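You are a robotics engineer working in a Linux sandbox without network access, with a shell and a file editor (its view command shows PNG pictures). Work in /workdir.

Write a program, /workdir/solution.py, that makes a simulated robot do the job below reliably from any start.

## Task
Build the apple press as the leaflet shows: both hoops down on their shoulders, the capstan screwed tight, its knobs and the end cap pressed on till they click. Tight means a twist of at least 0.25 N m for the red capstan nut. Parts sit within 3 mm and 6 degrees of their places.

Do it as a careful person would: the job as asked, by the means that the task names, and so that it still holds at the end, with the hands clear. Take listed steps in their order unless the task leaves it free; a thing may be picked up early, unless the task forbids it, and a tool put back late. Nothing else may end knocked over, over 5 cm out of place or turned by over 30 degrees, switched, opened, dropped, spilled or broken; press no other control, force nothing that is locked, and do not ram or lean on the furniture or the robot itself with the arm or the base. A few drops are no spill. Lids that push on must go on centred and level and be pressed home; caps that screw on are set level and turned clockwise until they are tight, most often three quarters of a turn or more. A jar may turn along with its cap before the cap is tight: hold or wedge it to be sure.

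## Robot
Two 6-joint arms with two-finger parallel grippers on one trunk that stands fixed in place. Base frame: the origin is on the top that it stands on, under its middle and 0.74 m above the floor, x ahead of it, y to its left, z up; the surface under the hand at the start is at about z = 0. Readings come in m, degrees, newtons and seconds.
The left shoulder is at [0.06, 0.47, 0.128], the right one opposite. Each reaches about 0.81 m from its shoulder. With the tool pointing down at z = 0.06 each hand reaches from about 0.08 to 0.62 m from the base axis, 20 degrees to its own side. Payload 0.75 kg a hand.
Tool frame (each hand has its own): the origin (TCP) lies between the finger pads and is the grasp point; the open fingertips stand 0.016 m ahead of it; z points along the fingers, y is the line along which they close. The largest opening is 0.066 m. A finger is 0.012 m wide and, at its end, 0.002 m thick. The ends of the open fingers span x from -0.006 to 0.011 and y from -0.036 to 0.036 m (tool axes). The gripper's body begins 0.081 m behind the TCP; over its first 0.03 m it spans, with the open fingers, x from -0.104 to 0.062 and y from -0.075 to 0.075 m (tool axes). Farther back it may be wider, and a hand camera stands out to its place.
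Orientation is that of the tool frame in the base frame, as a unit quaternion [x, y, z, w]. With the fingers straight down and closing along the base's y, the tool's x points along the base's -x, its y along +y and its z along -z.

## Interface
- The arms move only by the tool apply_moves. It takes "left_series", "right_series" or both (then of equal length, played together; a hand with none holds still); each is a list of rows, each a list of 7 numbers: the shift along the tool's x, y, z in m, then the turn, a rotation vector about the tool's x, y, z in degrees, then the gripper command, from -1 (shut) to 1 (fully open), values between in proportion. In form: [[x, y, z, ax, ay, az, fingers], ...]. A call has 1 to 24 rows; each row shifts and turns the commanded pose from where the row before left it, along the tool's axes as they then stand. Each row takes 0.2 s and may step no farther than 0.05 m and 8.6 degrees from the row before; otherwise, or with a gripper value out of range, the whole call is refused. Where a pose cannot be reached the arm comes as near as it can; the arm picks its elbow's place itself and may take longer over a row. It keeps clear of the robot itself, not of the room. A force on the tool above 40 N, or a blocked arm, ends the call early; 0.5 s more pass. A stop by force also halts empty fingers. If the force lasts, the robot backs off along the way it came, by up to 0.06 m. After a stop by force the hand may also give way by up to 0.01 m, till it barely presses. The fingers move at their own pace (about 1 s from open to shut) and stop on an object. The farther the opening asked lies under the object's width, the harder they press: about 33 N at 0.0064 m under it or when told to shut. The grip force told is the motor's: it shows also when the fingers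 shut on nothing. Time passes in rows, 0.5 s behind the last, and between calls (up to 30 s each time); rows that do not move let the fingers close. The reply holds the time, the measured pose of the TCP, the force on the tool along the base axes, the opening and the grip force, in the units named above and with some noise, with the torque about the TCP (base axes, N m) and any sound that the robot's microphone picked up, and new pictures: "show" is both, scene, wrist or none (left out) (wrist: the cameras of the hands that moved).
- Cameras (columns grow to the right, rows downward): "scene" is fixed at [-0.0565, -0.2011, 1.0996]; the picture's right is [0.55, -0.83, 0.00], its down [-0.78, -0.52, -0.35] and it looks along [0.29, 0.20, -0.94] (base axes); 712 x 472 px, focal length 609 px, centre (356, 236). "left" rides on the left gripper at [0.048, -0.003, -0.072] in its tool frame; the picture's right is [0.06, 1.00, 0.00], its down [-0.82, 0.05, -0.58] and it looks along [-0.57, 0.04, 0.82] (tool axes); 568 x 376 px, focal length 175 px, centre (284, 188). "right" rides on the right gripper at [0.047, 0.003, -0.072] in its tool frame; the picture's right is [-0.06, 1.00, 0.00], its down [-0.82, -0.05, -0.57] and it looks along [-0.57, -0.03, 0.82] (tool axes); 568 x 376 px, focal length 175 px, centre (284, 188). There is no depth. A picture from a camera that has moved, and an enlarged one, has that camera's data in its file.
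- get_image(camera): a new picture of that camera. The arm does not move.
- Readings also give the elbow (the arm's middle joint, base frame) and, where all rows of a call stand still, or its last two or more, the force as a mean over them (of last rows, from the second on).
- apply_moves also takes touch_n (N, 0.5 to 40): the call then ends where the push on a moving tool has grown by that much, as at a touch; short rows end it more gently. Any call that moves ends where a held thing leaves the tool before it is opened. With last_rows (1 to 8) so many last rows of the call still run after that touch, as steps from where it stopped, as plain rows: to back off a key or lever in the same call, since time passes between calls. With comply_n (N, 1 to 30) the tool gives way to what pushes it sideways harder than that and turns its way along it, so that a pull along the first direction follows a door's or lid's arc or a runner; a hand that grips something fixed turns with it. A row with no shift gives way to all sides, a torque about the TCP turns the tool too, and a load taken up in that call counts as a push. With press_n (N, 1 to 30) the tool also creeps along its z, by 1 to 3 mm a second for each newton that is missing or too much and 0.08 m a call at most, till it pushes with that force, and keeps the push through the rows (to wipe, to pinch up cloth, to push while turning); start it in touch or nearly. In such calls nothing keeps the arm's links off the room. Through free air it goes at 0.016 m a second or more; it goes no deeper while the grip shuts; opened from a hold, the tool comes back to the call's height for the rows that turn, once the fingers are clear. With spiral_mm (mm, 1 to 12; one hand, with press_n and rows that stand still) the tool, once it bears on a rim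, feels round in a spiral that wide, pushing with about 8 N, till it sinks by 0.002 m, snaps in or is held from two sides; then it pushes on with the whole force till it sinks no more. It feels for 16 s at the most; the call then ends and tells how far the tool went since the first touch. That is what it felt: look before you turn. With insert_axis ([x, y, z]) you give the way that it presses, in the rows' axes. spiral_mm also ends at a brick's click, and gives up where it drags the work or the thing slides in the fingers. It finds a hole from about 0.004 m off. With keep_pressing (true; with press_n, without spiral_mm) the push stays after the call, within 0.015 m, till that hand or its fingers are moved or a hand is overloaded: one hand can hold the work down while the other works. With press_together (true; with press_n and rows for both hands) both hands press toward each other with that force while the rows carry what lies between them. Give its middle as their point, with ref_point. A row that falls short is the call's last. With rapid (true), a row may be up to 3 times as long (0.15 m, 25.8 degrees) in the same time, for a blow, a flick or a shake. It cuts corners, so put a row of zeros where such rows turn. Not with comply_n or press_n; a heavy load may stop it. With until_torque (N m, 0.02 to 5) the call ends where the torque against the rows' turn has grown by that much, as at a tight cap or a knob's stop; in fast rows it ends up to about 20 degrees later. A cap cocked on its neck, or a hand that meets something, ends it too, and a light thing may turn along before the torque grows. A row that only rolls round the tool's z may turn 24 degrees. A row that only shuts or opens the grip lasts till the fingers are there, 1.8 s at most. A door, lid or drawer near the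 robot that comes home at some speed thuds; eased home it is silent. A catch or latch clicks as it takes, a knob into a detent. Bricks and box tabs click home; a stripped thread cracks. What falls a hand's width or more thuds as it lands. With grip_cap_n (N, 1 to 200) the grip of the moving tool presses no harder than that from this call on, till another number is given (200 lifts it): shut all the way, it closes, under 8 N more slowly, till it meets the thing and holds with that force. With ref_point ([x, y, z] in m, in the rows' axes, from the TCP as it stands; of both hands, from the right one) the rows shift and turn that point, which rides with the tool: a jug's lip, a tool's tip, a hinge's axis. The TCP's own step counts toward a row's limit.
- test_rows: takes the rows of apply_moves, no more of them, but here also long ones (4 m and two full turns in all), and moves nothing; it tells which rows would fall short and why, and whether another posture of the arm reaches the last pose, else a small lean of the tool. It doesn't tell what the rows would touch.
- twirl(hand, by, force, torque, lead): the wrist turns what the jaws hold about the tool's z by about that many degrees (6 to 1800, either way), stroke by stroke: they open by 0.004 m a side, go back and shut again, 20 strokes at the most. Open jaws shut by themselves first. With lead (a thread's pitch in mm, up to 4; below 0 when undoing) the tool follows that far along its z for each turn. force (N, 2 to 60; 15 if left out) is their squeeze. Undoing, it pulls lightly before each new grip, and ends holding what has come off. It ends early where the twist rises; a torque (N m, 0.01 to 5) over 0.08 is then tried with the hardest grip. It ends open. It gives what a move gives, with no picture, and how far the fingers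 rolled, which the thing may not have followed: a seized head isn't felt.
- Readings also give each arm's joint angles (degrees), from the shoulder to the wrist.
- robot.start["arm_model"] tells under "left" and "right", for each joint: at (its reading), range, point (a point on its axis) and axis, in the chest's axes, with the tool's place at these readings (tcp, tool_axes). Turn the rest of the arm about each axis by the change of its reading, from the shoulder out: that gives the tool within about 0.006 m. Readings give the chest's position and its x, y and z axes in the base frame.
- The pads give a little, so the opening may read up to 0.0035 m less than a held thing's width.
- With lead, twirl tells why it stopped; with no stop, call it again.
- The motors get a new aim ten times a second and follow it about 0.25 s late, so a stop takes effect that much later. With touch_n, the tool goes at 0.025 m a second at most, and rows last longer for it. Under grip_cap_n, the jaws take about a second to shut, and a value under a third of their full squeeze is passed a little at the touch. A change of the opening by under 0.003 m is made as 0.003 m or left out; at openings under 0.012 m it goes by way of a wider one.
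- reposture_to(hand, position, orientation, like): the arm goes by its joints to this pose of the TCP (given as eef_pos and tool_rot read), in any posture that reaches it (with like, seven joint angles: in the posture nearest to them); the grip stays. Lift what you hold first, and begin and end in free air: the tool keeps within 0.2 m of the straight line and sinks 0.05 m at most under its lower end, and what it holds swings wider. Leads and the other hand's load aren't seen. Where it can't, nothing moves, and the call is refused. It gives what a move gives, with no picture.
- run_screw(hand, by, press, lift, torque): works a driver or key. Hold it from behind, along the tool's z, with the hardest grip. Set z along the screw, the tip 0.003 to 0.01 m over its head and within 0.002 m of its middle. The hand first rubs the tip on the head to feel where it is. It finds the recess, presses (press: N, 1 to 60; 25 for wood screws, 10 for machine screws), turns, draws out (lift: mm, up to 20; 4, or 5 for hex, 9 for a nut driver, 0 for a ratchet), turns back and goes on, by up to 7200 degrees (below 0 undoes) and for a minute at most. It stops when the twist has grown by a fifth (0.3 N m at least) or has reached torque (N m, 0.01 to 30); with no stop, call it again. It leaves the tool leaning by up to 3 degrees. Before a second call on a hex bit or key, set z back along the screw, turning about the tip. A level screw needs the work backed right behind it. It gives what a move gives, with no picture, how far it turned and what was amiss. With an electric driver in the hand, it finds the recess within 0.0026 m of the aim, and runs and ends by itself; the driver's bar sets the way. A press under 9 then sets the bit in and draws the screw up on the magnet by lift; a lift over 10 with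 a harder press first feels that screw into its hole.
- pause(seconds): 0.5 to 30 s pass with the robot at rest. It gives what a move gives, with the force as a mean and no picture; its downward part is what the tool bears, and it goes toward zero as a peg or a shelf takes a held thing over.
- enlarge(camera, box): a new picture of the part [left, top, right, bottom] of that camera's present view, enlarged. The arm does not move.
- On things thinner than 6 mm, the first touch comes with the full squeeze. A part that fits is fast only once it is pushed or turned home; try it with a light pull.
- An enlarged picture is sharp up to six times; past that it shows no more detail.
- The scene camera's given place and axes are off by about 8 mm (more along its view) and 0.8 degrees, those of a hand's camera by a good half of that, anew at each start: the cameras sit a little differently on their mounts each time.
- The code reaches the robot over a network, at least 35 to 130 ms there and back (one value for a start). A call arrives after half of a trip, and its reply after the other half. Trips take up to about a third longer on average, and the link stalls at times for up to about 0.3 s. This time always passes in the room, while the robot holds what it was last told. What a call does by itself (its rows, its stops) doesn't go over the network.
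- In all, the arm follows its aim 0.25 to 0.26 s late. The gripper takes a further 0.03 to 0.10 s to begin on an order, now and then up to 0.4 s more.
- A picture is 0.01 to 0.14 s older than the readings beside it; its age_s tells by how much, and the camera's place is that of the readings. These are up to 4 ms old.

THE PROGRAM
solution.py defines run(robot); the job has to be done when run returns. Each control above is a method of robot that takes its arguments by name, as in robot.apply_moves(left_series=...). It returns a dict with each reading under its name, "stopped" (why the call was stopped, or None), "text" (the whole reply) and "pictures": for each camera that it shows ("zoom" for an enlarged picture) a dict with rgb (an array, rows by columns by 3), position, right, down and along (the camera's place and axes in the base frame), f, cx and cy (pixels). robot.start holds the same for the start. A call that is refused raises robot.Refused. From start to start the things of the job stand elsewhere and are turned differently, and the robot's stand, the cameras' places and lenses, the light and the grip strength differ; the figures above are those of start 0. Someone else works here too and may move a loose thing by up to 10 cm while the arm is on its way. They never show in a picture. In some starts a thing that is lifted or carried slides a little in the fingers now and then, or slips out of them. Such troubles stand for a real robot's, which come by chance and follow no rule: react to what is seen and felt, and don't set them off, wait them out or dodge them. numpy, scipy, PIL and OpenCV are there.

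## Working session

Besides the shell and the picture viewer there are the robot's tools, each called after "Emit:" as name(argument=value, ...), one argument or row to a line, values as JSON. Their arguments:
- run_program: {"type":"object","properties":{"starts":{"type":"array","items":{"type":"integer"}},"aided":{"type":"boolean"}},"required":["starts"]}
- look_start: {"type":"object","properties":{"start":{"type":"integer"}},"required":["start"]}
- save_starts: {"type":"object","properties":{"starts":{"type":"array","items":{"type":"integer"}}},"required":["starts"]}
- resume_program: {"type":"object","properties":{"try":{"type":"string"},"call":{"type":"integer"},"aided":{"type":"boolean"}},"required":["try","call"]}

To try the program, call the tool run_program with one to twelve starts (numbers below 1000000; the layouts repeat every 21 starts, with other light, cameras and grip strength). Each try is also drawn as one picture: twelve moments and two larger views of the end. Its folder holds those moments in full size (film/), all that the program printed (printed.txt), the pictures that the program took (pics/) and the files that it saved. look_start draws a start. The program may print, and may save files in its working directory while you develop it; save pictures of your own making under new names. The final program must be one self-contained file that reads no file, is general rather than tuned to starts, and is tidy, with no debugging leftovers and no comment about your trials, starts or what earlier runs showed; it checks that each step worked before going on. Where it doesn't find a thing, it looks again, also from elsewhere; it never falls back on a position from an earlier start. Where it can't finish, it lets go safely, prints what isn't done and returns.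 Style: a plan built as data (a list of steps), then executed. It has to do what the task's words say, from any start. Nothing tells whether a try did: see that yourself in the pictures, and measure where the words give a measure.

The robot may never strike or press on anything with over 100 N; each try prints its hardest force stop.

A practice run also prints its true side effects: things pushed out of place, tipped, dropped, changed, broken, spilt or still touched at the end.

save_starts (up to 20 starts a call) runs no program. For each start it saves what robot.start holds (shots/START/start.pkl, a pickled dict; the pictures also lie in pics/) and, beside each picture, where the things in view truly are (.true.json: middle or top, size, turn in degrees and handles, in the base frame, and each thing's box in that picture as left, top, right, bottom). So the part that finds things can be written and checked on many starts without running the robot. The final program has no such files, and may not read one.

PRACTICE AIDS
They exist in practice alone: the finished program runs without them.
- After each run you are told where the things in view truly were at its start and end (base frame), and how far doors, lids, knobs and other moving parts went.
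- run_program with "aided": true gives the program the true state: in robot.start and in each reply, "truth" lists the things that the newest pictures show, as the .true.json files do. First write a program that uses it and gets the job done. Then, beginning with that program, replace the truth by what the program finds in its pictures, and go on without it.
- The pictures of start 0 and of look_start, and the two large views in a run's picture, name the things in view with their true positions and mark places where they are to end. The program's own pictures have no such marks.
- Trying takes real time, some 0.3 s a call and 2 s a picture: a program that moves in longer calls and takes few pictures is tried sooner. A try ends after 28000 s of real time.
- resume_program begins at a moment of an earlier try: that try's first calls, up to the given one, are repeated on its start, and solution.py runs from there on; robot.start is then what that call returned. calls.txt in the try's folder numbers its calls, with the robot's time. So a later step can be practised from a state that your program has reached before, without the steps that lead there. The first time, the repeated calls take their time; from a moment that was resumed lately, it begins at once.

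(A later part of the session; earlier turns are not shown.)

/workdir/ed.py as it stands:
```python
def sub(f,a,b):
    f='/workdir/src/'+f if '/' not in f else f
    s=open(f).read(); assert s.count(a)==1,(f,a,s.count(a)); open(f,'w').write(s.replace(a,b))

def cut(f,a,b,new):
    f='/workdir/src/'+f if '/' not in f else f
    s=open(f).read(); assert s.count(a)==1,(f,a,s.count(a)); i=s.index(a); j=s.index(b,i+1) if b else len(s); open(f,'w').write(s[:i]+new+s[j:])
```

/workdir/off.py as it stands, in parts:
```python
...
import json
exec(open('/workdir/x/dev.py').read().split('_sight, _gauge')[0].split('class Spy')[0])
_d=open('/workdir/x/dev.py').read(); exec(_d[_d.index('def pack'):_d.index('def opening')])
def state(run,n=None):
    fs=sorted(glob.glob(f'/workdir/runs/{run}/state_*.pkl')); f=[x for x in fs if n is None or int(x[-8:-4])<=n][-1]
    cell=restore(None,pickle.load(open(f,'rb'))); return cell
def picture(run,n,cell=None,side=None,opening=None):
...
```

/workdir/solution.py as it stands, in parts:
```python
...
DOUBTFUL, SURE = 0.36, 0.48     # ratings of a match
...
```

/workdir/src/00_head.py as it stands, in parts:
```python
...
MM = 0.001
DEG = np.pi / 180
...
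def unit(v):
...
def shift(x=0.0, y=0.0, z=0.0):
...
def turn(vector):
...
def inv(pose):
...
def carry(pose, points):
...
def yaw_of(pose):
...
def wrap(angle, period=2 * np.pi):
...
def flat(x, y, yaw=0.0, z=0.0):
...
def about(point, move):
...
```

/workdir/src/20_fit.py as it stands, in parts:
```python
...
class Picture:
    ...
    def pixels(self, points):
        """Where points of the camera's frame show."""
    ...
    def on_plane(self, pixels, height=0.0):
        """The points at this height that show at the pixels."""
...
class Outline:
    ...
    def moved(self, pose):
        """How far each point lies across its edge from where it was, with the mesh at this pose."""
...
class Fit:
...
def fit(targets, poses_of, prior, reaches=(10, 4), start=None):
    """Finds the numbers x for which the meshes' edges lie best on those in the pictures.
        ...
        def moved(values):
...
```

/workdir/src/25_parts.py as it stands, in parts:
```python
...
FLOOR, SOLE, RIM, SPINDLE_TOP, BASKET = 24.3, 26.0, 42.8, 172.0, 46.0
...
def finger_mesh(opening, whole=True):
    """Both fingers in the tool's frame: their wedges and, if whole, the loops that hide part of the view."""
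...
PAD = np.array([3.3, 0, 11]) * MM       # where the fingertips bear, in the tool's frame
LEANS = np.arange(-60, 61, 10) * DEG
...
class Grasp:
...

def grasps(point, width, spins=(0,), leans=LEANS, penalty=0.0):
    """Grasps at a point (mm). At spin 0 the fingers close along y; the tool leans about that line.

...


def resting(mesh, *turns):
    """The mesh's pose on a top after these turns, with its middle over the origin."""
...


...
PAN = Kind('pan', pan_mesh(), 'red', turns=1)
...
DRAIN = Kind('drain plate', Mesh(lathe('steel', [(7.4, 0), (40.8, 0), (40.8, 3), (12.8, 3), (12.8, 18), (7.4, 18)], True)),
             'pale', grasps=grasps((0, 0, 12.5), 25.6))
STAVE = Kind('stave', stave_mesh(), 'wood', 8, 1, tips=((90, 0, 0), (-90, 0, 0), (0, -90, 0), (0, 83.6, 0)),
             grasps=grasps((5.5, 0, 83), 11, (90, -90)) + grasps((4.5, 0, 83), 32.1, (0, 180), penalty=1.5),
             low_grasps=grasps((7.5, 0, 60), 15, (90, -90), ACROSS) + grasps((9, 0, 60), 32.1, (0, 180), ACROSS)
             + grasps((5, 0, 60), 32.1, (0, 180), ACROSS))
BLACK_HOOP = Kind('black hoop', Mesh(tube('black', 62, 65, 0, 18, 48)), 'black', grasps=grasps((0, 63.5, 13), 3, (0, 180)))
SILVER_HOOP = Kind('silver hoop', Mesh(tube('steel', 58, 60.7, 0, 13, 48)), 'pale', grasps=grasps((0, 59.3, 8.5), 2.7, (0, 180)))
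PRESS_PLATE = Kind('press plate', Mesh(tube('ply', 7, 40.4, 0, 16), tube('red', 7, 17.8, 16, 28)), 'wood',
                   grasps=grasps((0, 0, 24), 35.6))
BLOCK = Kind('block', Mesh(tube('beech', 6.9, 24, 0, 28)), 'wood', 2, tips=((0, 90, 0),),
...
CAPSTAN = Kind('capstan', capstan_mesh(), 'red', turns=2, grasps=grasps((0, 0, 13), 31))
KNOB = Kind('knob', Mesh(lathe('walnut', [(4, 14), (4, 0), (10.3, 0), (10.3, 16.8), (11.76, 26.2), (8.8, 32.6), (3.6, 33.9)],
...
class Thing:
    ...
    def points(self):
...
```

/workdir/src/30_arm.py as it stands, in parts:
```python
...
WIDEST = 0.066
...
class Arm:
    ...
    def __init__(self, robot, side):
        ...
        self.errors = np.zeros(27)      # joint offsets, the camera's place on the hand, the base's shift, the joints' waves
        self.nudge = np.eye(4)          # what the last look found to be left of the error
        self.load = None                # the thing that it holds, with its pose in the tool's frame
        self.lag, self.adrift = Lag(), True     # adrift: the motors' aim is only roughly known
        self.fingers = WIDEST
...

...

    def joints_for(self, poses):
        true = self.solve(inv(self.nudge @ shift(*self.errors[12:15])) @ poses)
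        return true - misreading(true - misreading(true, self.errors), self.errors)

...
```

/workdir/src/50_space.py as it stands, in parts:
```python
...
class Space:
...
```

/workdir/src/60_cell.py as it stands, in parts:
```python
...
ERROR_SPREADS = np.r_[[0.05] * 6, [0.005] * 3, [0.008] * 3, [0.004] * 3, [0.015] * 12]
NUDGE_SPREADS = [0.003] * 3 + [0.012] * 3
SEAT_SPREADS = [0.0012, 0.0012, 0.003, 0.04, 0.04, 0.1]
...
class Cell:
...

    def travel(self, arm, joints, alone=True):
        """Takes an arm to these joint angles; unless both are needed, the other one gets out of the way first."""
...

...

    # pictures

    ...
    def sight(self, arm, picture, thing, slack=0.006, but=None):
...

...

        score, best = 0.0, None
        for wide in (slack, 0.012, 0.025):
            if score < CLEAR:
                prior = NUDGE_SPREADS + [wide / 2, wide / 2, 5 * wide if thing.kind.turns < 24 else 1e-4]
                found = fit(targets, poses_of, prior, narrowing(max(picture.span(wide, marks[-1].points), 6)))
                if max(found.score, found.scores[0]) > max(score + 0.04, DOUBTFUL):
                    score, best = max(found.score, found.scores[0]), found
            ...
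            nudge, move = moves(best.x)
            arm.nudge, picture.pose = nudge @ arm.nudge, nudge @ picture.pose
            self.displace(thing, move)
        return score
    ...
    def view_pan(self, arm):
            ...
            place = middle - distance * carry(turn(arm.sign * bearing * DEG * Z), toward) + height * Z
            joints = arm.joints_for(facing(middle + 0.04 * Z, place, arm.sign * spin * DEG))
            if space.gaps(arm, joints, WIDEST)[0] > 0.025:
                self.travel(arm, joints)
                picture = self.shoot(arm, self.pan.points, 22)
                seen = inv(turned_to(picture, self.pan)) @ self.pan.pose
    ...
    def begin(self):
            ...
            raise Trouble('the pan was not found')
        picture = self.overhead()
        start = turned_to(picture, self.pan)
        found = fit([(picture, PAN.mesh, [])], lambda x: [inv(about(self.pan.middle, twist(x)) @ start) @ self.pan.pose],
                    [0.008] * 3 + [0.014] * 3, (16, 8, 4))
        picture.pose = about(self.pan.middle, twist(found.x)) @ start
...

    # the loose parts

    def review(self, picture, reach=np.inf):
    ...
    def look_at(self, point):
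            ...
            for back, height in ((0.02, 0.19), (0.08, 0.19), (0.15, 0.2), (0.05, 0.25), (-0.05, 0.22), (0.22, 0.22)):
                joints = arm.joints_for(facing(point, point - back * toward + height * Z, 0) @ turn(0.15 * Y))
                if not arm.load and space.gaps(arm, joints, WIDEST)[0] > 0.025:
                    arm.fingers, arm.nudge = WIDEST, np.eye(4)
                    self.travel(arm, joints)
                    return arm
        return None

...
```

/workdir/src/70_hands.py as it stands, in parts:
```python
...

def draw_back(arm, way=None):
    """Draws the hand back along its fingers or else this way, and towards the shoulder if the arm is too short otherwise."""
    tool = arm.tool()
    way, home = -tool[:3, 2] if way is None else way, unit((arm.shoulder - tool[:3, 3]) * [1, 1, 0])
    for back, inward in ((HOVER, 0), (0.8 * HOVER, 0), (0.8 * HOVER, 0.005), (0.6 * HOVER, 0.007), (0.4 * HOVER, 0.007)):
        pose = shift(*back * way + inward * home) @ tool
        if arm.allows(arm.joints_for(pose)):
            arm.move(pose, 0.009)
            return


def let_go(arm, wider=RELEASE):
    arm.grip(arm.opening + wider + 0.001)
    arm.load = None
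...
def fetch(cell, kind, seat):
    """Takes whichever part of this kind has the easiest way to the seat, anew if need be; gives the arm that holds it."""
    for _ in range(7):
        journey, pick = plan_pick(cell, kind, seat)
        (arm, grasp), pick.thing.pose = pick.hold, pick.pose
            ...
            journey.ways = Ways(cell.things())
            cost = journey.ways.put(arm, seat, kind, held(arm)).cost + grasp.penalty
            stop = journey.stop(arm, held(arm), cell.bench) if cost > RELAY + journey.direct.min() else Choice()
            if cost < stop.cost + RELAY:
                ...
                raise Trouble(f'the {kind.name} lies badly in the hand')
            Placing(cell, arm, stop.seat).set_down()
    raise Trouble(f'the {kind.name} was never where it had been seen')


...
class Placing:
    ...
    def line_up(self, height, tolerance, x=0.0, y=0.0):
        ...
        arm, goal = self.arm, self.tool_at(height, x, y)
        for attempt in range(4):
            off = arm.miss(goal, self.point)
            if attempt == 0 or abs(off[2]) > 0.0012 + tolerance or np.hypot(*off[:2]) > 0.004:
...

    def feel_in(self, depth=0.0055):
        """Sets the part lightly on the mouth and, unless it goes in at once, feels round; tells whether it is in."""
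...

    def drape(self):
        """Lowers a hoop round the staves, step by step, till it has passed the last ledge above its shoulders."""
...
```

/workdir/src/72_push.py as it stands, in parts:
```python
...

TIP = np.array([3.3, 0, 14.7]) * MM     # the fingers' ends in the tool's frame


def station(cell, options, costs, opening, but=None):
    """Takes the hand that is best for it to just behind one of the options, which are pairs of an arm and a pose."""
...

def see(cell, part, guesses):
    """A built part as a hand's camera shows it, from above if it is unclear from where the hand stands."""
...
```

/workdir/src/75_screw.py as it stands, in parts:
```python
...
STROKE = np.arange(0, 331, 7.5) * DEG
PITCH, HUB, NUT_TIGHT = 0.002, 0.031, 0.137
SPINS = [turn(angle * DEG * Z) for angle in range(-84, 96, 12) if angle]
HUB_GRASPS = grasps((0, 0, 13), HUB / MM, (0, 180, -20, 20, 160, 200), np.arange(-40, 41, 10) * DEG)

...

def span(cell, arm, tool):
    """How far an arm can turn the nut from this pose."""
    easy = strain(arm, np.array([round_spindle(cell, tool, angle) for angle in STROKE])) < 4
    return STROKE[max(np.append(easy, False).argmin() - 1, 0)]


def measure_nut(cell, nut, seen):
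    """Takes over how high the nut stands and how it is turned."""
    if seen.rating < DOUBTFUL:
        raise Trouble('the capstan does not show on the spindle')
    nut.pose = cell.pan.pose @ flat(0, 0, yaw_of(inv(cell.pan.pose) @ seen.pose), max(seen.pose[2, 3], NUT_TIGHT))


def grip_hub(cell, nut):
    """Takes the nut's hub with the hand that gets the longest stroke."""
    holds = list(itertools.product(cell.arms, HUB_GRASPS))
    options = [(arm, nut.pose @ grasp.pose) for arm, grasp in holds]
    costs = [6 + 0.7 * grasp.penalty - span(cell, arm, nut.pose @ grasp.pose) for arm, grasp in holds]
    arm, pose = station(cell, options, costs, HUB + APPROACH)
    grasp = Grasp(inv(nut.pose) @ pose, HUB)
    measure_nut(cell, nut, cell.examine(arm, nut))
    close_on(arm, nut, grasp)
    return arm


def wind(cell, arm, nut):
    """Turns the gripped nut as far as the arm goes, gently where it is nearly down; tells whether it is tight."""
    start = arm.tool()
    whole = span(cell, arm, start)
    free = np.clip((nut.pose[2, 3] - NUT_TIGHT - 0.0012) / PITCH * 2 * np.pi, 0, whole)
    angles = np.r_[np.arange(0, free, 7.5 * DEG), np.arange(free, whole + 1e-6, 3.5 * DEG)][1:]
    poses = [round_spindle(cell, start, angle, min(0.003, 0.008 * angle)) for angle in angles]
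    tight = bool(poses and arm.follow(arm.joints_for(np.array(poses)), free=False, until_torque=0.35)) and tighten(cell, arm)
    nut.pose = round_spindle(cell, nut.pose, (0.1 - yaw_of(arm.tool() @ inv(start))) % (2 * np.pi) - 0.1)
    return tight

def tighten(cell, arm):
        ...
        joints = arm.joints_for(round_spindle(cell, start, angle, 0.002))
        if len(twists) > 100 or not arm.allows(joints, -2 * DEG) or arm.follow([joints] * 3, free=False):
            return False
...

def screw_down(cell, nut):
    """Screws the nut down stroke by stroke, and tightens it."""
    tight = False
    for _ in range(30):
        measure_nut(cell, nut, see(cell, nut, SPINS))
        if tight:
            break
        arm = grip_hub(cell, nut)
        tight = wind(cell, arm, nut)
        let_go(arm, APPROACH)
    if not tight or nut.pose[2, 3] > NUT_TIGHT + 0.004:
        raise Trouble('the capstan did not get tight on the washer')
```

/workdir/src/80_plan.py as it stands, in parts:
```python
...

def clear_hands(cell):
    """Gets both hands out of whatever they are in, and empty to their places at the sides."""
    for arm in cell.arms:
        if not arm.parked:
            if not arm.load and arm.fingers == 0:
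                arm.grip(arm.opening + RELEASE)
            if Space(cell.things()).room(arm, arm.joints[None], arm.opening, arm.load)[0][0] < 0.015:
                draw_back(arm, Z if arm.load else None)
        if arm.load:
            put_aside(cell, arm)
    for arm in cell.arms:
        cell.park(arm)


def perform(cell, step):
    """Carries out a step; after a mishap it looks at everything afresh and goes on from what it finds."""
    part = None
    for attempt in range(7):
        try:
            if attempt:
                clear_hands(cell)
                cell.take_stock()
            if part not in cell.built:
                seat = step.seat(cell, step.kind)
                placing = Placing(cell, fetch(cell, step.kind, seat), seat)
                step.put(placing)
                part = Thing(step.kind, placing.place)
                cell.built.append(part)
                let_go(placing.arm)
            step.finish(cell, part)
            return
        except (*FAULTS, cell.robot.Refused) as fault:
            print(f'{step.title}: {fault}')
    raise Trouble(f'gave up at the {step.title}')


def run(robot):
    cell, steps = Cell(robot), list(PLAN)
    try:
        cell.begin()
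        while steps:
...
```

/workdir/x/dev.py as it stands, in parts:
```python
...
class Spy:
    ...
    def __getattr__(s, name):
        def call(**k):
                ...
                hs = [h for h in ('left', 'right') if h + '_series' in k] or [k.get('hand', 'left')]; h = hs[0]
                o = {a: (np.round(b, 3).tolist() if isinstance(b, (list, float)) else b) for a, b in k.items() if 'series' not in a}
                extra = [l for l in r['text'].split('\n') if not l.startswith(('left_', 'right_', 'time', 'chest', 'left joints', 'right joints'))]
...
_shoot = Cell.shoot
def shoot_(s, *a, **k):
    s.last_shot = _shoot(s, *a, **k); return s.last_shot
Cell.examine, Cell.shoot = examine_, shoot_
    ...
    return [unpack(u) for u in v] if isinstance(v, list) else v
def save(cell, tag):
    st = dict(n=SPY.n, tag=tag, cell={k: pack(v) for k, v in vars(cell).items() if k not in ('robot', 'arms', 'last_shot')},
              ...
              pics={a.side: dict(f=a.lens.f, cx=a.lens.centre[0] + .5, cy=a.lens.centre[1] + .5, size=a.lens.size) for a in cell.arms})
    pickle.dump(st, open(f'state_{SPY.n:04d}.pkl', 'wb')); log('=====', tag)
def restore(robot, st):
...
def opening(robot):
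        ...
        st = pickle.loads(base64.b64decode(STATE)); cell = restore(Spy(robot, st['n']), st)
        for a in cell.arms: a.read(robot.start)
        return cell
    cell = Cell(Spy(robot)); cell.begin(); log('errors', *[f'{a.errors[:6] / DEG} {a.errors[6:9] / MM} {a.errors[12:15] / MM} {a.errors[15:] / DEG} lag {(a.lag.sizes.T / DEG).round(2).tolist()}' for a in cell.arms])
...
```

```bash
cd /workdir && python3 - <<'EOF'
from ed import *
f='src/25_parts.py'
cut(f,'def grasps(point','def resting(','''def grasps(point, width, spins=(0,), leans=LEANS, penalty=0.0, blind=0.0):
    """Grasps at a point (mm). At spin 0 the fingers close along y; the tool leans about that line.

    Upright grasps are best, and those are worst at which the fingers hide the part from the hand's camera.
    Those at which the part hides the spindle cost blind more.
    """
    return [Grasp(shift(*np.multiply(point, MM)) @ turn(spin * DEG * Z) @ turn((np.pi - lean) * Y) @ shift(*-PAD), width * MM,
                  penalty + 0.7 * lean ** 2 + 1.2 * np.exp(-(lean / DEG / 20 + 1.5) ** 2) + blind * (lean < 15 * DEG))
            for spin in spins for lean in leans]


''')
sub(f,"grasps((0, 0, 12.5), 25.6))","grasps((0, 0, 12.5), 25.6, blind=0.8))")
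sub(f,"grasps((0, 0, 24), 35.6))","grasps((0, 0, 24), 35.6, blind=0.8))")

f='src/30_arm.py'
sub(f,'''        self.nudge = np.eye(4)          # what the last look found to be left of the error
''','''        self.nudge = np.eye(4)          # what the last look found to be left of the error
        self.sighted = None             # the joints at that look
''')

f='src/60_cell.py'
sub(f,"NUDGE_SPREADS = [0.003] * 3 + [0.012] * 3","NUDGE_SPREADS = np.array([0.0025] * 3 + [0.007] * 3)")
cut(f,'    def travel(self','    # pictures','''    def steer(self, arm, joints):
        """Takes an arm round all that is in its way to these joint angles."""
        other = self.arms[self.arms[0] is arm]
        arm.anchor()
        middles, radii = arm_spheres(other, other.joints, other.opening, other.load)
        shell = middles[0, :, None] + radii[:, None, None] * unit(np.array(list(itertools.product((-1, 0, 1), repeat=3))))
        path = Space(self.things(), [shell.reshape(-1, 3)]).route(arm, joints, PARTS_TOP if self.pan else LEAFLET_TOP)
        arm.nudge, arm.sighted = np.eye(4), None
        stopped = arm.follow(path)
        if stopped:
            raise Trouble(f'the {arm.side} arm was stopped on its way: {stopped}')

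    def park(self, arm):
        if not arm.parked:
            self.steer(arm, PARKED)

    def travel(self, arm, pose):
        """Takes a tool to a pose, once the other arm has got out of the way."""
        self.park(self.arms[self.arms[0] is arm])
        self.steer(arm, arm.joints_for(pose, nudged=False))

''')
sub(f,'''        score, best = 0.0, None
        for wide in (slack, 0.012, 0.025):
            if score < CLEAR:
                prior = NUDGE_SPREADS + [wide / 2, wide / 2, 5 * wide if thing.kind.turns < 24 else 1e-4]
''','''        score, best = 0.0, None
        since = 1 if arm.sighted is None else min(1, 0.2 + np.abs(arm.joints - arm.sighted).max() / (25 * DEG))
        for wide in (slack, 0.012, 0.025):
            if score < CLEAR:
                prior = [*since * NUDGE_SPREADS, wide / 2, wide / 2, 5 * wide if thing.kind.turns < 24 else 1e-4]
''')
sub(f,'''            arm.nudge, picture.pose = nudge @ arm.nudge, nudge @ picture.pose
''','''            arm.nudge, arm.sighted, picture.pose = nudge @ arm.nudge, arm.joints, nudge @ picture.pose
''')
sub(f,'''            joints = arm.joints_for(facing(middle + 0.04 * Z, place, arm.sign * spin * DEG))
            if space.gaps(arm, joints, WIDEST)[0] > 0.025:
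                self.travel(arm, joints)
''','''            pose = facing(middle + 0.04 * Z, place, arm.sign * spin * DEG)
            if space.gaps(arm, arm.joints_for(pose), WIDEST)[0] > 0.025:
                self.travel(arm, pose)
''')
sub(f,'''                joints = arm.joints_for(facing(point, point - back * toward + height * Z, 0) @ turn(0.15 * Y))
                if not arm.load and space.gaps(arm, joints, WIDEST)[0] > 0.025:
                    arm.fingers, arm.nudge = WIDEST, np.eye(4)
                    self.travel(arm, joints)
                    return arm
''','''                pose = facing(point, point - back * toward + height * Z, 0) @ turn(0.15 * Y)
                if not arm.load and strain(arm, pose) < np.inf and space.gaps(arm, arm.joints_for(pose), WIDEST)[0] > 0.025:
                    arm.fingers = WIDEST
                    self.travel(arm, pose)
                    return arm
''')
f='src/30_arm.py'
sub(f,'''    def joints_for(self, poses):
        true = self.solve(inv(self.nudge @ shift(*self.errors[12:15])) @ poses)''','''    def joints_for(self, poses, nudged=True):
        true = self.solve(shift(*-self.errors[12:15]) @ (inv(self.nudge) if nudged else np.eye(4)) @ poses)''')
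EOF
grep -n "travel\|nudge" src/7*.py src/8*.py
```

```text
src/70_hands.py:57:    arm.fingers, arm.nudge = min(grasp.width + APPROACH, WIDEST), np.eye(4)
src/70_hands.py:58:    cell.travel(arm, arm.joints_for(planned @ grasp.pose @ shift(z=-HOVER)))
src/70_hands.py:186:        self.arm.nudge = np.eye(4)
src/70_hands.py:187:        self.cell.travel(self.arm, self.arm.joints_for(self.tool_at(self.seat.entry + z, x, y)))
src/70_hands.py:233:        arm.nudge = np.eye(4)
src/70_hands.py:234:        cell.travel(arm, arm.joints_for(shift(z=self.seat.entry) @ self.tool_at(0)))
src/72_push.py:22:    cell.travel(arm, arm.joints_for(pose @ shift(z=-HOVER)))
```

```bash
cd /workdir && python3 - <<'EOF'
from ed import *
f='src/30_arm.py'
sub(f,'''    def joints_for(self, poses, nudged=True):
        true = self.solve(shift(*-self.errors[12:15]) @ (inv(self.nudge) if nudged else np.eye(4)) @ poses)''','''    def joints_for(self, poses):
        true = self.solve(inv(self.nudge @ shift(*self.errors[12:15])) @ poses)''')
f='src/60_cell.py'
cut(f,'    def steer(self','    # pictures','''    def travel(self, arm, pose):
        """Takes a tool round all that is in its way to a pose, the other arm being parked first; with None, it parks."""
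        other = self.arms[self.arms[0] is arm]
        if pose is not None:
            self.park(other)
        arm.nudge, arm.sighted = np.eye(4), None
        arm.anchor()
        middles, radii = arm_spheres(other, other.joints, other.opening, other.load)
        shell = middles[0, :, None] + radii[:, None, None] * unit(np.array(list(itertools.product((-1, 0, 1), repeat=3))))
        space, goal = Space(self.things(), [shell.reshape(-1, 3)]), PARKED if pose is None else arm.joints_for(pose)
        stopped = arm.follow(space.route(arm, goal, PARTS_TOP if self.pan else LEAFLET_TOP))
        if stopped:
            raise Trouble(f'the {arm.side} arm was stopped on its way: {stopped}')

    def park(self, arm):
        if not arm.parked:
            self.travel(arm, None)

''')
sub(f,'''            if space.gaps(arm, arm.joints_for(pose), WIDEST)[0] > 0.025:
                self.travel(arm, pose)
''','''            joints = arm.joints_for(pose)
            if arm.allows(joints, 3 * DEG) and space.gaps(arm, joints, WIDEST)[0] > 0.025:
                self.travel(arm, pose)
''')
sub(f,'''    # the loose parts
''','''    def follow_pan(self, picture):
        """Takes over the pan's place from the scene camera's picture, if it has been moved."""
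        was, middle = self.pan.pose, self.pan.middle
        self.displace(self.pan, shift(*picture.on_plane(picture.pixels(carry(inv(turned_to(picture, self.pan)), middle)), middle[2]) - middle))
        middle = self.pan.middle
        found = fit([(picture, PAN.mesh, self.blockers(picture, middle, self.pan))],
                    lambda x: [inv(picture.pose) @ about(middle, flat(*x)) @ self.pan.pose], [0.005, 0.005, 0.2], (40, 16, 8, 4))
        self.displace(self.pan, about(middle, flat(*found.x)))
        if found.score < DOUBTFUL or np.abs(self.pan.points - carry(was, PAN.mesh.points)).max() < 0.004:
            self.displace(self.pan, was @ inv(self.pan.pose))

    # the loose parts
''')
sub(f,'''            picture = self.overhead()
        self.review(picture)
''','''            picture = self.overhead()
            self.follow_pan(picture)
        self.review(picture)
''')

f='src/70_hands.py'
cut(f,'def draw_back(','def let_go(','''def draw_back(arm, way=None):
    """Draws the hand back along its fingers or else this way; it leans towards the shoulder if the arm is short."""
    tool = arm.tool()
    way, axis = -tool[:3, 2] if way is None else way, unit(np.cross(Z, arm.shoulder - tool[:3, 3]))
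    poses = np.array([shift(*back * way) @ about(carry(tool, PAD), turn(lean * DEG * axis)) @ tool
                      for back in (HOVER, 0.6 * HOVER) for lean in (0, 3, 6, 10, 15, 20)])
    joints = arm.joints_for(poses)
    allowed = arm.allows(joints, -3 * DEG)
    if allowed.any():
        arm.move(poses[np.argmax(allowed * (1 + (joints[:, 2] > 31 * DEG)))], 0.009)


''')
sub(f,'''    arm.fingers, arm.nudge = min(grasp.width + APPROACH, WIDEST), np.eye(4)
    cell.travel(arm, arm.joints_for(planned @ grasp.pose @ shift(z=-HOVER)))''','''    arm.fingers = min(grasp.width + APPROACH, WIDEST)
    cell.travel(arm, planned @ grasp.pose @ shift(z=-HOVER))''')
sub(f,'''        self.arm.nudge = np.eye(4)
        self.cell.travel(self.arm, self.arm.joints_for(self.tool_at(self.seat.entry + z, x, y)))''','''        self.cell.travel(self.arm, self.tool_at(self.seat.entry + z, x, y))''')
sub(f,'''        arm.nudge = np.eye(4)
        cell.travel(arm, arm.joints_for(shift(z=self.seat.entry) @ self.tool_at(0)))''','''        cell.travel(arm, shift(z=self.seat.entry) @ self.tool_at(0))''')
sub(f,'''    for _ in range(7):
        journey, pick = plan_pick''','''    stops = 0
    for _ in range(8):
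        journey, pick = plan_pick''')
sub(f,'''            cost = journey.ways.put(arm, seat, kind, held(arm)).cost + grasp.penalty
''','''            cost = journey.ways.put(arm, seat, kind, held(arm)).cost + grasp.penalty - RELAY * stops
''')
sub(f,'''            Placing(cell, arm, stop.seat).set_down()
    raise Trouble(f'the {kind.name} was never where it had been seen')''','''            Placing(cell, arm, stop.seat).set_down()
            stops += 1
    raise Trouble(f'no hand got a good hold on the {kind.name}')''')
sub(f,"        for attempt in range(4):\n            off = arm.miss(goal","        for attempt in range(5):\n            off = arm.miss(goal")
cut(f,'    def feel_in(','    def drape(','''    def feel_in(self, aside):
        """Sets the part lightly on the mouth, this far aside, feels round and presses a little; tells whether it is in."""
        arm, mouth = self.arm, self.seat.mouth
        self.line_up(mouth + 0.0035, 0.0006, aside.real, aside.imag)
        touch = self.tool_at(mouth - 0.0025, aside.real, aside.imag)
        arm.move(shift(*arm.miss(touch, self.point) * [0.3, 0.3, 1]) @ arm.tool(), 0.003, free=False)
        shares = np.linspace(0, 1, 22)[1:]
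        spiral = aside + np.r_[0.003 * np.minimum(1.3 * shares, 8 * (1 - shares)) * np.exp(17j * shares), 0, 0]
        depths = np.r_[0.002 + 0.0035 * shares, 0.0075, 0.0095]
        arm.follow(arm.joints_for(np.array([self.tool_at(mouth - d, s.real, s.imag) for d, s in zip(depths, spiral)])), free=False)
        return self.offset()[2] < mouth - 0.0058

    def insert(self):
        """Puts the part in, and lowers it as far as the hand has room."""
        for attempt, aside in enumerate([0j, 0j, *(0.0025 * np.exp(2.5j * np.arange(5)))]):
            if attempt % 4 == 0:
                self.present()
            self.look(0.003, (0.1, 1.5))
            if self.feel_in(aside):
                break
            self.arm.move(shift(z=self.seat.entry - self.offset()[2]) @ self.arm.tool(), 0.005)
        else:
            raise Trouble(f'the {self.kind.name} did not go in')
        if self.offset()[2] > self.choice.drop + 0.003:
            creep(self.arm, self.tool_at(self.choice.drop + 0.001), free=False)

''')

f='src/72_push.py'
sub(f,"    cell.travel(arm, arm.joints_for(pose @ shift(z=-HOVER)))","    cell.travel(arm, pose @ shift(z=-HOVER))")
cut(f,'def see(',None,'''def see(cell, part):
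    """A part of the press as a hand's camera shows it; from above too, if it is unclear or out of place from where the hand is."""
    if part.kind is CAPSTAN:
        guesses = SPINS
    else:
        guesses = [shift(z=height) for height in np.arange(0.007, SPINDLE_TOP * MM - part.pose[2, 3] + 0.005, 0.007)[:3 if part.kind is STAVE else None]]
    if part.kind in (BLACK_HOOP, SILVER_HOOP):
        guesses += [turn(yaw * Z) @ about(0.06 * X, turn(tilt * Y)) @ turn(-yaw * Z) for yaw in np.arange(6) * 60 * DEG for tilt in (0.12, 0.26)]
    near = [arm for arm in cell.arms if np.linalg.norm(arm.tool()[:3, 3] - part.middle) < 0.18]
    seen = cell.examine(near[0], part, guesses) if near else Thing(part.kind, part.pose, 0)
    arm = cell.look_at(part.middle) if seen.rating < SURE or hangs(part, seen) else None
    return max(seen, cell.examine(arm, part, guesses), key=lambda option: option.rating) if arm else seen


def hangs(part, seen):
    """Whether a part is seen above its place or askew; a knob or the cap stands a little higher till it has clicked."""
    return seen.middle[2] - part.middle[2] > (0.008 if part.kind in (KNOB, CAP) else 0.0045) or seen.pose[2, 2] < np.cos(7 * DEG)


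def slide_home(cell, part):
    """Checks that a part has gone down to its place, and helps it down if it hangs."""
    for _ in range(4):
        seen = see(cell, part)
        if seen.rating < SHOWN:
            cell.built.remove(part)
            raise Trouble(f'the {part.kind.name} does not show in its place')
        if not hangs(part, seen):
            return
        top = part.kind.mesh.points[part.kind.mesh.points[:, 2] > part.kind.height - 0.5 * MM]
        if part.kind in (BLACK_HOOP, SILVER_HOOP):
            spot, opening = top[carry(seen.pose, top)[:, 2].argmax()], 0.002
        else:
            spot, opening = top.mean(0), 2 * np.linalg.norm(top - top.mean(0), axis=1).mean() if part.kind.turns == 24 else 0.006
        home, part.pose = inv(cell.pan.pose) @ part.pose, seen.pose
        try:
            push(cell, part, spot, opening, 11)
        finally:
            part.pose = cell.pan.pose @ home
    raise Trouble(f'the {part.kind.name} hangs above its place')


def click_home(cell, part):
    """Presses a knob or the cap on till it clicks, or till it has borne three full pushes in its place."""
    fastened = sum(thing.kind in (KNOB, CAP) for thing in cell.built)
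    for _ in range(3):
        slide_home(cell, part)
        push(cell, part, part.kind.height * Z, 0.006, 32)
        if sum(arm.clicks for arm in cell.arms) >= fastened:
            return
    slide_home(cell, part)
    print(f'No click was heard from the {part.kind.name}.')
''')
sub(f,"TIP = np.array([3.3, 0, 14.7]) * MM     # the fingers' ends in the tool's frame\n","""TIP = np.array([3.3, 0, 14.7]) * MM     # the fingers' ends in the tool's frame
SPINS = [turn(angle * DEG * Z) for angle in range(-84, 96, 12) if angle]
SHOWN = 0.41        # the least rating of a part that is in the press
""")

f='src/75_screw.py'
sub(f,'''PITCH, HUB, NUT_TIGHT = 0.002, 0.031, 0.137
SPINS = [turn(angle * DEG * Z) for angle in range(-84, 96, 12) if angle]
''','''PITCH, HUB, NUT_TIGHT = 0.00175, 0.031, 0.137
''')
cut(f,'def span(','def wind(','''def span(cell, arm, tool):
    """How far an arm can turn the nut from this pose."""
    poses = np.array([round_spindle(cell, tool, angle) for angle in STROKE])
    joints = arm.joints_for(poses)
    easy = (strain(arm, poses) < 4) & (joints[:, 2] > 33 * DEG) & (joints[:, 4] < 115 * DEG)
    return STROKE[max(np.append(easy, False).argmin() - 1, 0)]


def measure_nut(cell, nut, seen):
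    """Takes over how the nut is turned and, in part, how high it stands."""
    if seen.rating < SHOWN:
        raise Trouble('the capstan does not show on the spindle')
    height = max(nut.pose[2, 3] + 0.35 * (seen.pose[2, 3] - nut.pose[2, 3]), NUT_TIGHT)
    nut.pose = cell.pan.pose @ flat(0, 0, yaw_of(inv(cell.pan.pose) @ seen.pose), height)


def grip_hub(cell, nut):
    """Takes the nut's hub with the hand that gets the longest stroke; at the end, close behind the nut's arms."""
    holds = list(itertools.product(cell.arms, HUB_GRASPS))
    for _ in range(4):
        planned, late = nut.pose, nut.pose[2, 3] < NUT_TIGHT + 0.001
        options = [(arm, planned @ grasp.pose) for arm, grasp in holds]
        costs = [6 + 0.7 * grasp.penalty - span(cell, arm, planned @ grasp.pose) + late * grasp.pose[0, 1] * -grasp.pose[1, 1] for arm, grasp in holds]
        arm, pose = station(cell, options, costs, HUB + APPROACH)
        seen = cell.examine(arm, nut, SPINS)
        clear = seen.rating > SURE - 0.03
        measure_nut(cell, nut, seen if clear else see(cell, nut))
        turned = wrap(yaw_of(nut.pose @ inv(planned)), np.pi)
        if abs(turned) < 10 * DEG and np.linalg.norm(arm.miss(pose)) < 1.3 * HOVER:
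            close_on(arm, nut, Grasp(inv(nut.pose) @ shift(*(nut.pose - planned)[:3, 3]) @ pose, HUB))
            return arm
    raise Trouble('no hand got a good hold on the capstan')


''')
sub(f,"or not arm.allows(joints, -2 * DEG) or","or not arm.allows(joints) or joints[2] < 28 * DEG or")
cut(f,'def screw_down(',None,'''def screw_down(cell, nut):
    """Screws the nut down stroke by stroke, and tightens it."""
    seen = see(cell, nut)
    if seen.rating < SHOWN:
        cell.built.remove(nut)
    measure_nut(cell, nut, seen)
    for _ in range(45):
        arm = grip_hub(cell, nut)
        tight = wind(cell, arm, nut)
        let_go(arm, APPROACH)
        if tight:
            measure_nut(cell, nut, see(cell, nut))
            if nut.pose[2, 3] < NUT_TIGHT + 0.004:
                return
    raise Trouble('the capstan did not get tight on the washer')
''')

f='src/80_plan.py'
cut(f,'def clear_hands(','def run(','''def clear_hands(cell):
    """Gets both hands out of whatever they are in, and empty to their places at the sides."""
    for arm in sorted(cell.arms, key=lambda arm: bool(arm.load)):
        if not arm.parked:
            arm.anchor()
            if not arm.load and arm.fingers == 0:
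                arm.grip(arm.opening + RELEASE)
            for _ in range(4):
                if Space(cell.things()).room(arm, arm.joints[None], arm.opening, arm.load)[0][0] < 0.012:
                    draw_back(arm, Z if arm.load else None)
        if arm.load:
            put_aside(cell, arm)
        cell.park(arm)


def perform(cell, step):
    """Carries out a step; after a mishap it looks at everything afresh and goes on from what it finds."""
    part = None
    for attempt in range(7):
        try:
            if attempt:
                clear_hands(cell)
                if part and part not in cell.built and step.kind in cell.missing(0) and see(cell, part).rating > SURE:
                    cell.built.append(part)
                cell.take_stock()
            if part not in cell.built:
                seat = step.seat(cell, step.kind)
                placing = Placing(cell, fetch(cell, step.kind, seat), seat)
                part = Thing(step.kind, placing.place)
                step.put(placing)
                part.pose = placing.place
                cell.built.append(part)
                let_go(placing.arm)
            step.finish(cell, part)
            return
        except (*FAULTS, cell.robot.Refused) as fault:
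            print(f'{step.title}: {fault}')
    raise Trouble(f'gave up at the {step.title}')


''')
EOF
python3 - <<'EOF'
import sys; sys.path.insert(0,'/workdir')
from cal import *
for sp in (0,180,-20,20,160,200):
    g=grasps((0,0,13),31,(sp,),[0.3])[0]; print(sp,g.pose[:2,1], g.pose[0,1]*-g.pose[1,1])
EOF
```

```text
0 [0. 1.] -0.0
180 [-0. -1.] -1.2246467991473532e-16
-20 [0.342 0.94 ] -0.3213938048432697
20 [-0.342  0.94 ] 0.3213938048432697
160 [-0.342 -0.94 ] -0.3213938048432698
200 [ 0.342 -0.94 ] 0.3213938048432696
```

```bash
cd /workdir && python3 - <<'EOF'
from ed import *
f='x/dev.py'
sub(f,'''def shoot_(s, *a, **k):
    s.last_shot = _shoot(s, *a, **k); return s.last_shot''','''def shoot_(s, arm, *a, **k):
    s.last_shot = _shoot(s, arm, *a, **k); os.makedirs('rec', exist_ok=True); save(s, arm.side, 'rec/'); return s.last_shot''')
sub(f,"def save(cell, tag):","def save(cell, tag, where=''):")
sub(f,"""    pickle.dump(st, open(f'state_{SPY.n:04d}.pkl', 'wb')); log('=====', tag)""","""    pickle.dump(st, open(f'{where}state_{SPY.n:04d}.pkl', 'wb'))
    if not where: log('=====', tag)""")
sub(f,"""o = {a: (np.round(b, 3).tolist() if isinstance(b, (list, float)) else b) for a, b in k.items() if 'series' not in a}""","""o = {a: (np.round(b, 3).tolist() if isinstance(b, (list, float)) else b) for a, b in k.items() if 'series' not in a and name != 'reposture_to'}""")
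sub(f,"""        for a in cell.arms: a.read(robot.start)
""","""        for a in cell.arms: a.read(robot.start); vars(a).setdefault('sighted', None)
""")
open('off.py','a').write('''
def replay(run,n):
    """cell, arm and picture as they were at the hand picture of call n"""
    st=pickle.load(open(f'/workdir/runs/{run}/rec/state_{n:04d}.pkl','rb')); cell=restore(None,st); arm=cell.arms[st['tag']=='right']
    p=picture(run,n); p.pose,p.doubt=arm.camera(),0.003; hand=inv(p.pose)@arm.tool()
    p.covers=[(finger_mesh(arm.opening+0.002*bool(arm.load)),hand)]+([(arm.load.kind.mesh,hand@arm.load.pose)] if arm.load else [])
    cell.shoot=lambda *a,**k: p
    return cell,arm,p
''')
EOF
cat > t_ways.py <<'EOF'
from off import *
import sys
def lean_of(g): return np.arctan2(g.pose[2,0],-g.pose[2,2])/DEG
def do(cell,step):
    kind=step.kind; seat=step.seat(cell,kind); print(kind.name[:5],end=':'); cell.take_stock=lambda: None; put=None
    for hop in range(4):
        try: J,p=plan_pick(cell,kind,seat)
        except Trouble: print('FAIL',end=' | '); break
        a,g=p.hold; cell.loose.remove(p.thing); J.ways=Ways(cell.things()); put=J.ways.put(a,seat,kind,g); cost=put.cost+g.penalty-RELAY*hop
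        stop=J.stop(a,g,cell.bench) if cost>RELAY+J.direct.min() else Choice()
        print(f'{a.side[0]}{lean_of(g):.0f} c{p.cost:.1f}'+(f' d{put.drop*1000:.0f}' if put.drop else ''),end='')
        if cost<stop.cost+RELAY: print(end=' | '); break
        if stop.seat is None: print('NOSTOP',end=' | '); break
        cell.loose.append(Thing(kind,stop.seat.poses[0])); print(' > ',end='')
    cell.built.append(Thing(kind,seat.base.pose@(put.pose if put and put.pose is not None else seat.poses[0])))
    if kind is CAPSTAN:
        nut=cell.built[-1]; holds=list(itertools.product(cell.arms,HUB_GRASPS)); out=[]
        for _ in range(6):
            c,a,g=min(((0.7*g.penalty-span(cell,a,nut.pose@g.pose)+0.6*(bool(out) and a.side[0]!=out[-1][0]),a,g) for a,g in holds),key=lambda t:t[0]); sp=span(cell,a,nut.pose@g.pose)
            out.append(f'{a.side[0]}{sp/DEG:.0f}'); nut.pose=round_spindle(cell,nut.pose,sp)
        nut.pose[2,3]=.137; print(*out,end=' | ')
for s in sys.argv[2:]:
    run=f'{sys.argv[1]}_start{s}'; cell=state(run,min(int(f[-8:-4]) for f in glob.glob(f'runs/{run}/state_*.pkl'))); t0=time.time(); print(s,cell.pan.pose[:2,3],end=' ')
    for a in cell.arms: a.nudge=np.eye(4)
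    for step in PLAN: do(cell,step)
    print('%.0f s'%(time.time()-t0),flush=True)
EOF
(python3 t_ways.py 032 1 2 3 4 5 > o1.txt 2>&1 &) ; python3 t_ways.py 032 6 7 9 10 11 > o2.txt 2>&1; sleep 20; cat o1.txt o2.txt
```

```text
1 [ 0.35 -0.04] drain:r-20 c2.3 d48 | stave:r-30 c1.0 | stave:r-30 c1.8 d8 | stave:r-30 c0.7 | stave:l-10 c1.0 d8 | stave:l-30 c1.0 | stave:l-30 c1.0 d8 | stave:l-30 c1.4 d8 | stave:r60 c11.1 > l-40 c2.0 d8 | black:r-20 c0.7 d8 | silve:l-20 c0.6 | press:r-20 c2.6 d40 | block:r-20 c1.0 d24 | block:l-30 c0.5 | washe:r-10 c1.0 d8 | capst:r-10 c0.4 | r308 r225 r315 r225 r315 r225 | knob:l-50 c1.4 | knob:r60 c2.1 | end c:r-20 c1.4 | 48 s
2 [0.35 0.06] drain:l-30 c2.1 d32 | stave:r-30 c0.8 | stave:r-30 c0.8 | stave:l-30 c0.9 | stave:l-10 c1.0 d8 | stave:l-30 c0.8 | stave:l-10 c1.0 d8 | stave:l-30 c1.0 d8 | stave:l-10 c1.5 d8 | black:r-30 c0.8 | silve:l-10 c0.4 | press:r-30 c3.3 d48 | block:l-10 c0.9 d24 | block:r-30 c0.5 | washe:r-30 c1.7 d8 | capst:r-30 c0.6 | l315 l315 l225 l315 l225 l315 | knob:r-60 c1.6 | knob:l-60 c2.2 | end c:r-30 c1.5 | 54 s
3 [0.36 0.02] drain:l-20 c2.2 d48 | stave:r-30 c0.8 | stave:r-30 c1.0 | stave:l-30 c1.0 | stave:r-30 c0.7 | stave:l-30 c0.9 | stave:l-30 c0.8 | stave:r-30 c1.0 d8 | stave:l-10 c1.0 d8 | black:r-20 c0.8 d8 | silve:l-10 c0.4 | press:r-20 c2.7 d40 | block:l-10 c1.0 d24 | block:l-30 c0.6 | washe:r-20 c1.4 d8 | capst:r-20 c0.5 | l308 l315 l225 l315 l225 l315 | knob:l-50 c1.4 | knob:l50 c2.2 | end c:l-10 c0.8 | 52 s
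4 [0.35 0.01] drain:r-20 c2.2 d48 | stave:r-30 c1.1 | stave:l-40 c1.4 | stave:r-30 c0.7 | stave:l-20 c1.1 d8 | stave:l-20 c1.4 d8 | stave:r-30 c1.0 | stave:l-10 c1.0 d8 | stave:l-30 c1.6 d8 | black:r-20 c0.8 d8 | silve:l-10 c0.4 | press:r-20 c2.6 d40 | block:r-20 c1.0 d24 | block:l-20 c0.5 | washe:l-10 c1.0 d8 | capst:r-20 c0.4 | r98 r142 l165 l158 l165 l180 | knob:r-50 c1.4 | knob:l-60 c2.1 | end c:l-20 c1.1 | 51 s
5 [0.35 0.06] drain:l-30 c2.2 d32 | stave:r-30 c0.7 | stave:l-30 c1.1 | stave:l-10 c1.0 d8 | stave:l-30 c1.0 | stave:l-30 c0.9 | stave:l-10 c1.0 d8 | stave:l-10 c1.4 d8 | stave:l-10 c1.5 d8 | black:r-30 c0.9 | silve:l-10 c0.4 | press:l-30 c3.1 d48 | block:l-10 c0.9 d24 | block:l-10 c0.3 | washe:r-30 c1.6 d8 | capst:r-30 c0.6 | l292 l322 l218 l322 l218 l322 | knob:r-50 c1.5 | knob:r60 c2.5 | end c:r-30 c1.4 | 53 s
6 [ 0.25 -0.04] drain:r-20 c2.3 d48 | stave:r-30 c0.9 | stave:r-30 c1.0 d8 | stave:l-30 c1.0 | stave:l-10 c1.0 d8 | stave:l-30 c0.9 | stave:l-30 c1.0 | stave:l-10 c1.0 d8 | stave:l-10 c1.1 d8 | black:r-20 c0.7 d8 | silve:l-10 c0.4 | press:r-20 c2.7 d40 | block:l-20 c1.0 d24 | block:l-10 c0.5 | washe:r-0 c0.9 d8 | capst:r-10 c0.3 | r188 r322 r218 r322 r218 r322 | knob:l-50 c1.7 | knob:l80 c3.7 | end c:r-0 c0.7 | 76 s
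7 [ 0.37 -0.04] drain:r-30 c2.1 d32 | stave:r-30 c0.9 | stave:r-10 c1.1 d8 | stave:l-30 c0.9 | stave:l-30 c0.9 | stave:l-10 c1.2 d8 | stave:l-20 c1.0 d8 | stave:l-30 c1.1 d8 | stave:l-20 c1.3 d8 | black:r-20 c0.8 d8 | silve:l-20 c0.6 | press:r-20 c2.6 d40 | block:l-30 c1.3 d24 | block:l-30 c0.7 | washe:r-10 c1.0 d8 | capst:r-10 c0.3 | r188 r322 r218 r322 r218 r322 | knob:r-50 c1.3 | knob:l60 c2.2 | end c:r-50 c2.2 | 44 s
9 [0.35 0.07] drain:l-30 c2.1 d32 | stave:r-30 c0.7 | stave:r-30 c0.7 | stave:l-10 c1.1 d8 | stave:r-30 c0.9 | stave:l-30 c1.1 | stave:l-10 c1.1 d8 | stave:l-10 c1.1 d8 | stave:l-10 c1.2 d8 | black:r-30 c0.9 | silve:l-10 c0.4 | press:r-30 c3.2 d48 | block:l-10 c0.9 d24 | block:l-10 c0.3 | washe:r-30 c1.7 d8 | capst:l-30 c0.5 | l315 l225 l315 l225 l315 l225 | knob:r60 c1.7 | knob:FAIL | end c:l-0 c0.7 | 70 s
10 [0.42 0.06] drain:l-20 c2.2 d48 | stave:r-30 c0.7 | stave:l-10 c1.1 d8 | stave:l-30 c1.0 | stave:l-10 c1.0 d8 | stave:l-10 c1.0 d8 | stave:l-30 c1.0 | stave:l-10 c1.0 d8 | stave:l-10 c1.2 d8 | black:r-30 c1.2 | silve:l-10 c0.4 | press:r-40 c3.9 d56 | block:l-10 c1.0 d24 | block:l-30 c0.8 | washe:l-10 c1.0 d8 | capst:r-40 c1.1 | l278 l322 l218 l322 l218 l322 | knob:l-50 c1.3 | knob:l-60 c2.3 | end c:l-20 c1.1 | 41 s
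11 [0.35 0.01] drain:l-30 c2.2 d32 | stave:r-30 c0.9 | stave:r-30 c1.1 | stave:r-30 c0.7 | stave:l-10 c1.1 d8 | stave:l-30 c1.3 | stave:r-30 c0.8 | stave:r-40 c2.5 d8 | stave:l-10 c1.8 d8 | black:r-20 c0.7 d8 | silve:l-10 c0.4 | press:r-20 c2.6 d40 | block:r-20 c1.0 d24 | block:l-20 c0.4 | washe:r-30 c1.7 d8 | capst:r-20 c0.4 | r98 r142 l165 l165 l180 l180 | knob:l-60 c1.7 | knob:l-50 c1.9 | end c:r-20 c1.3 | 51 s
```

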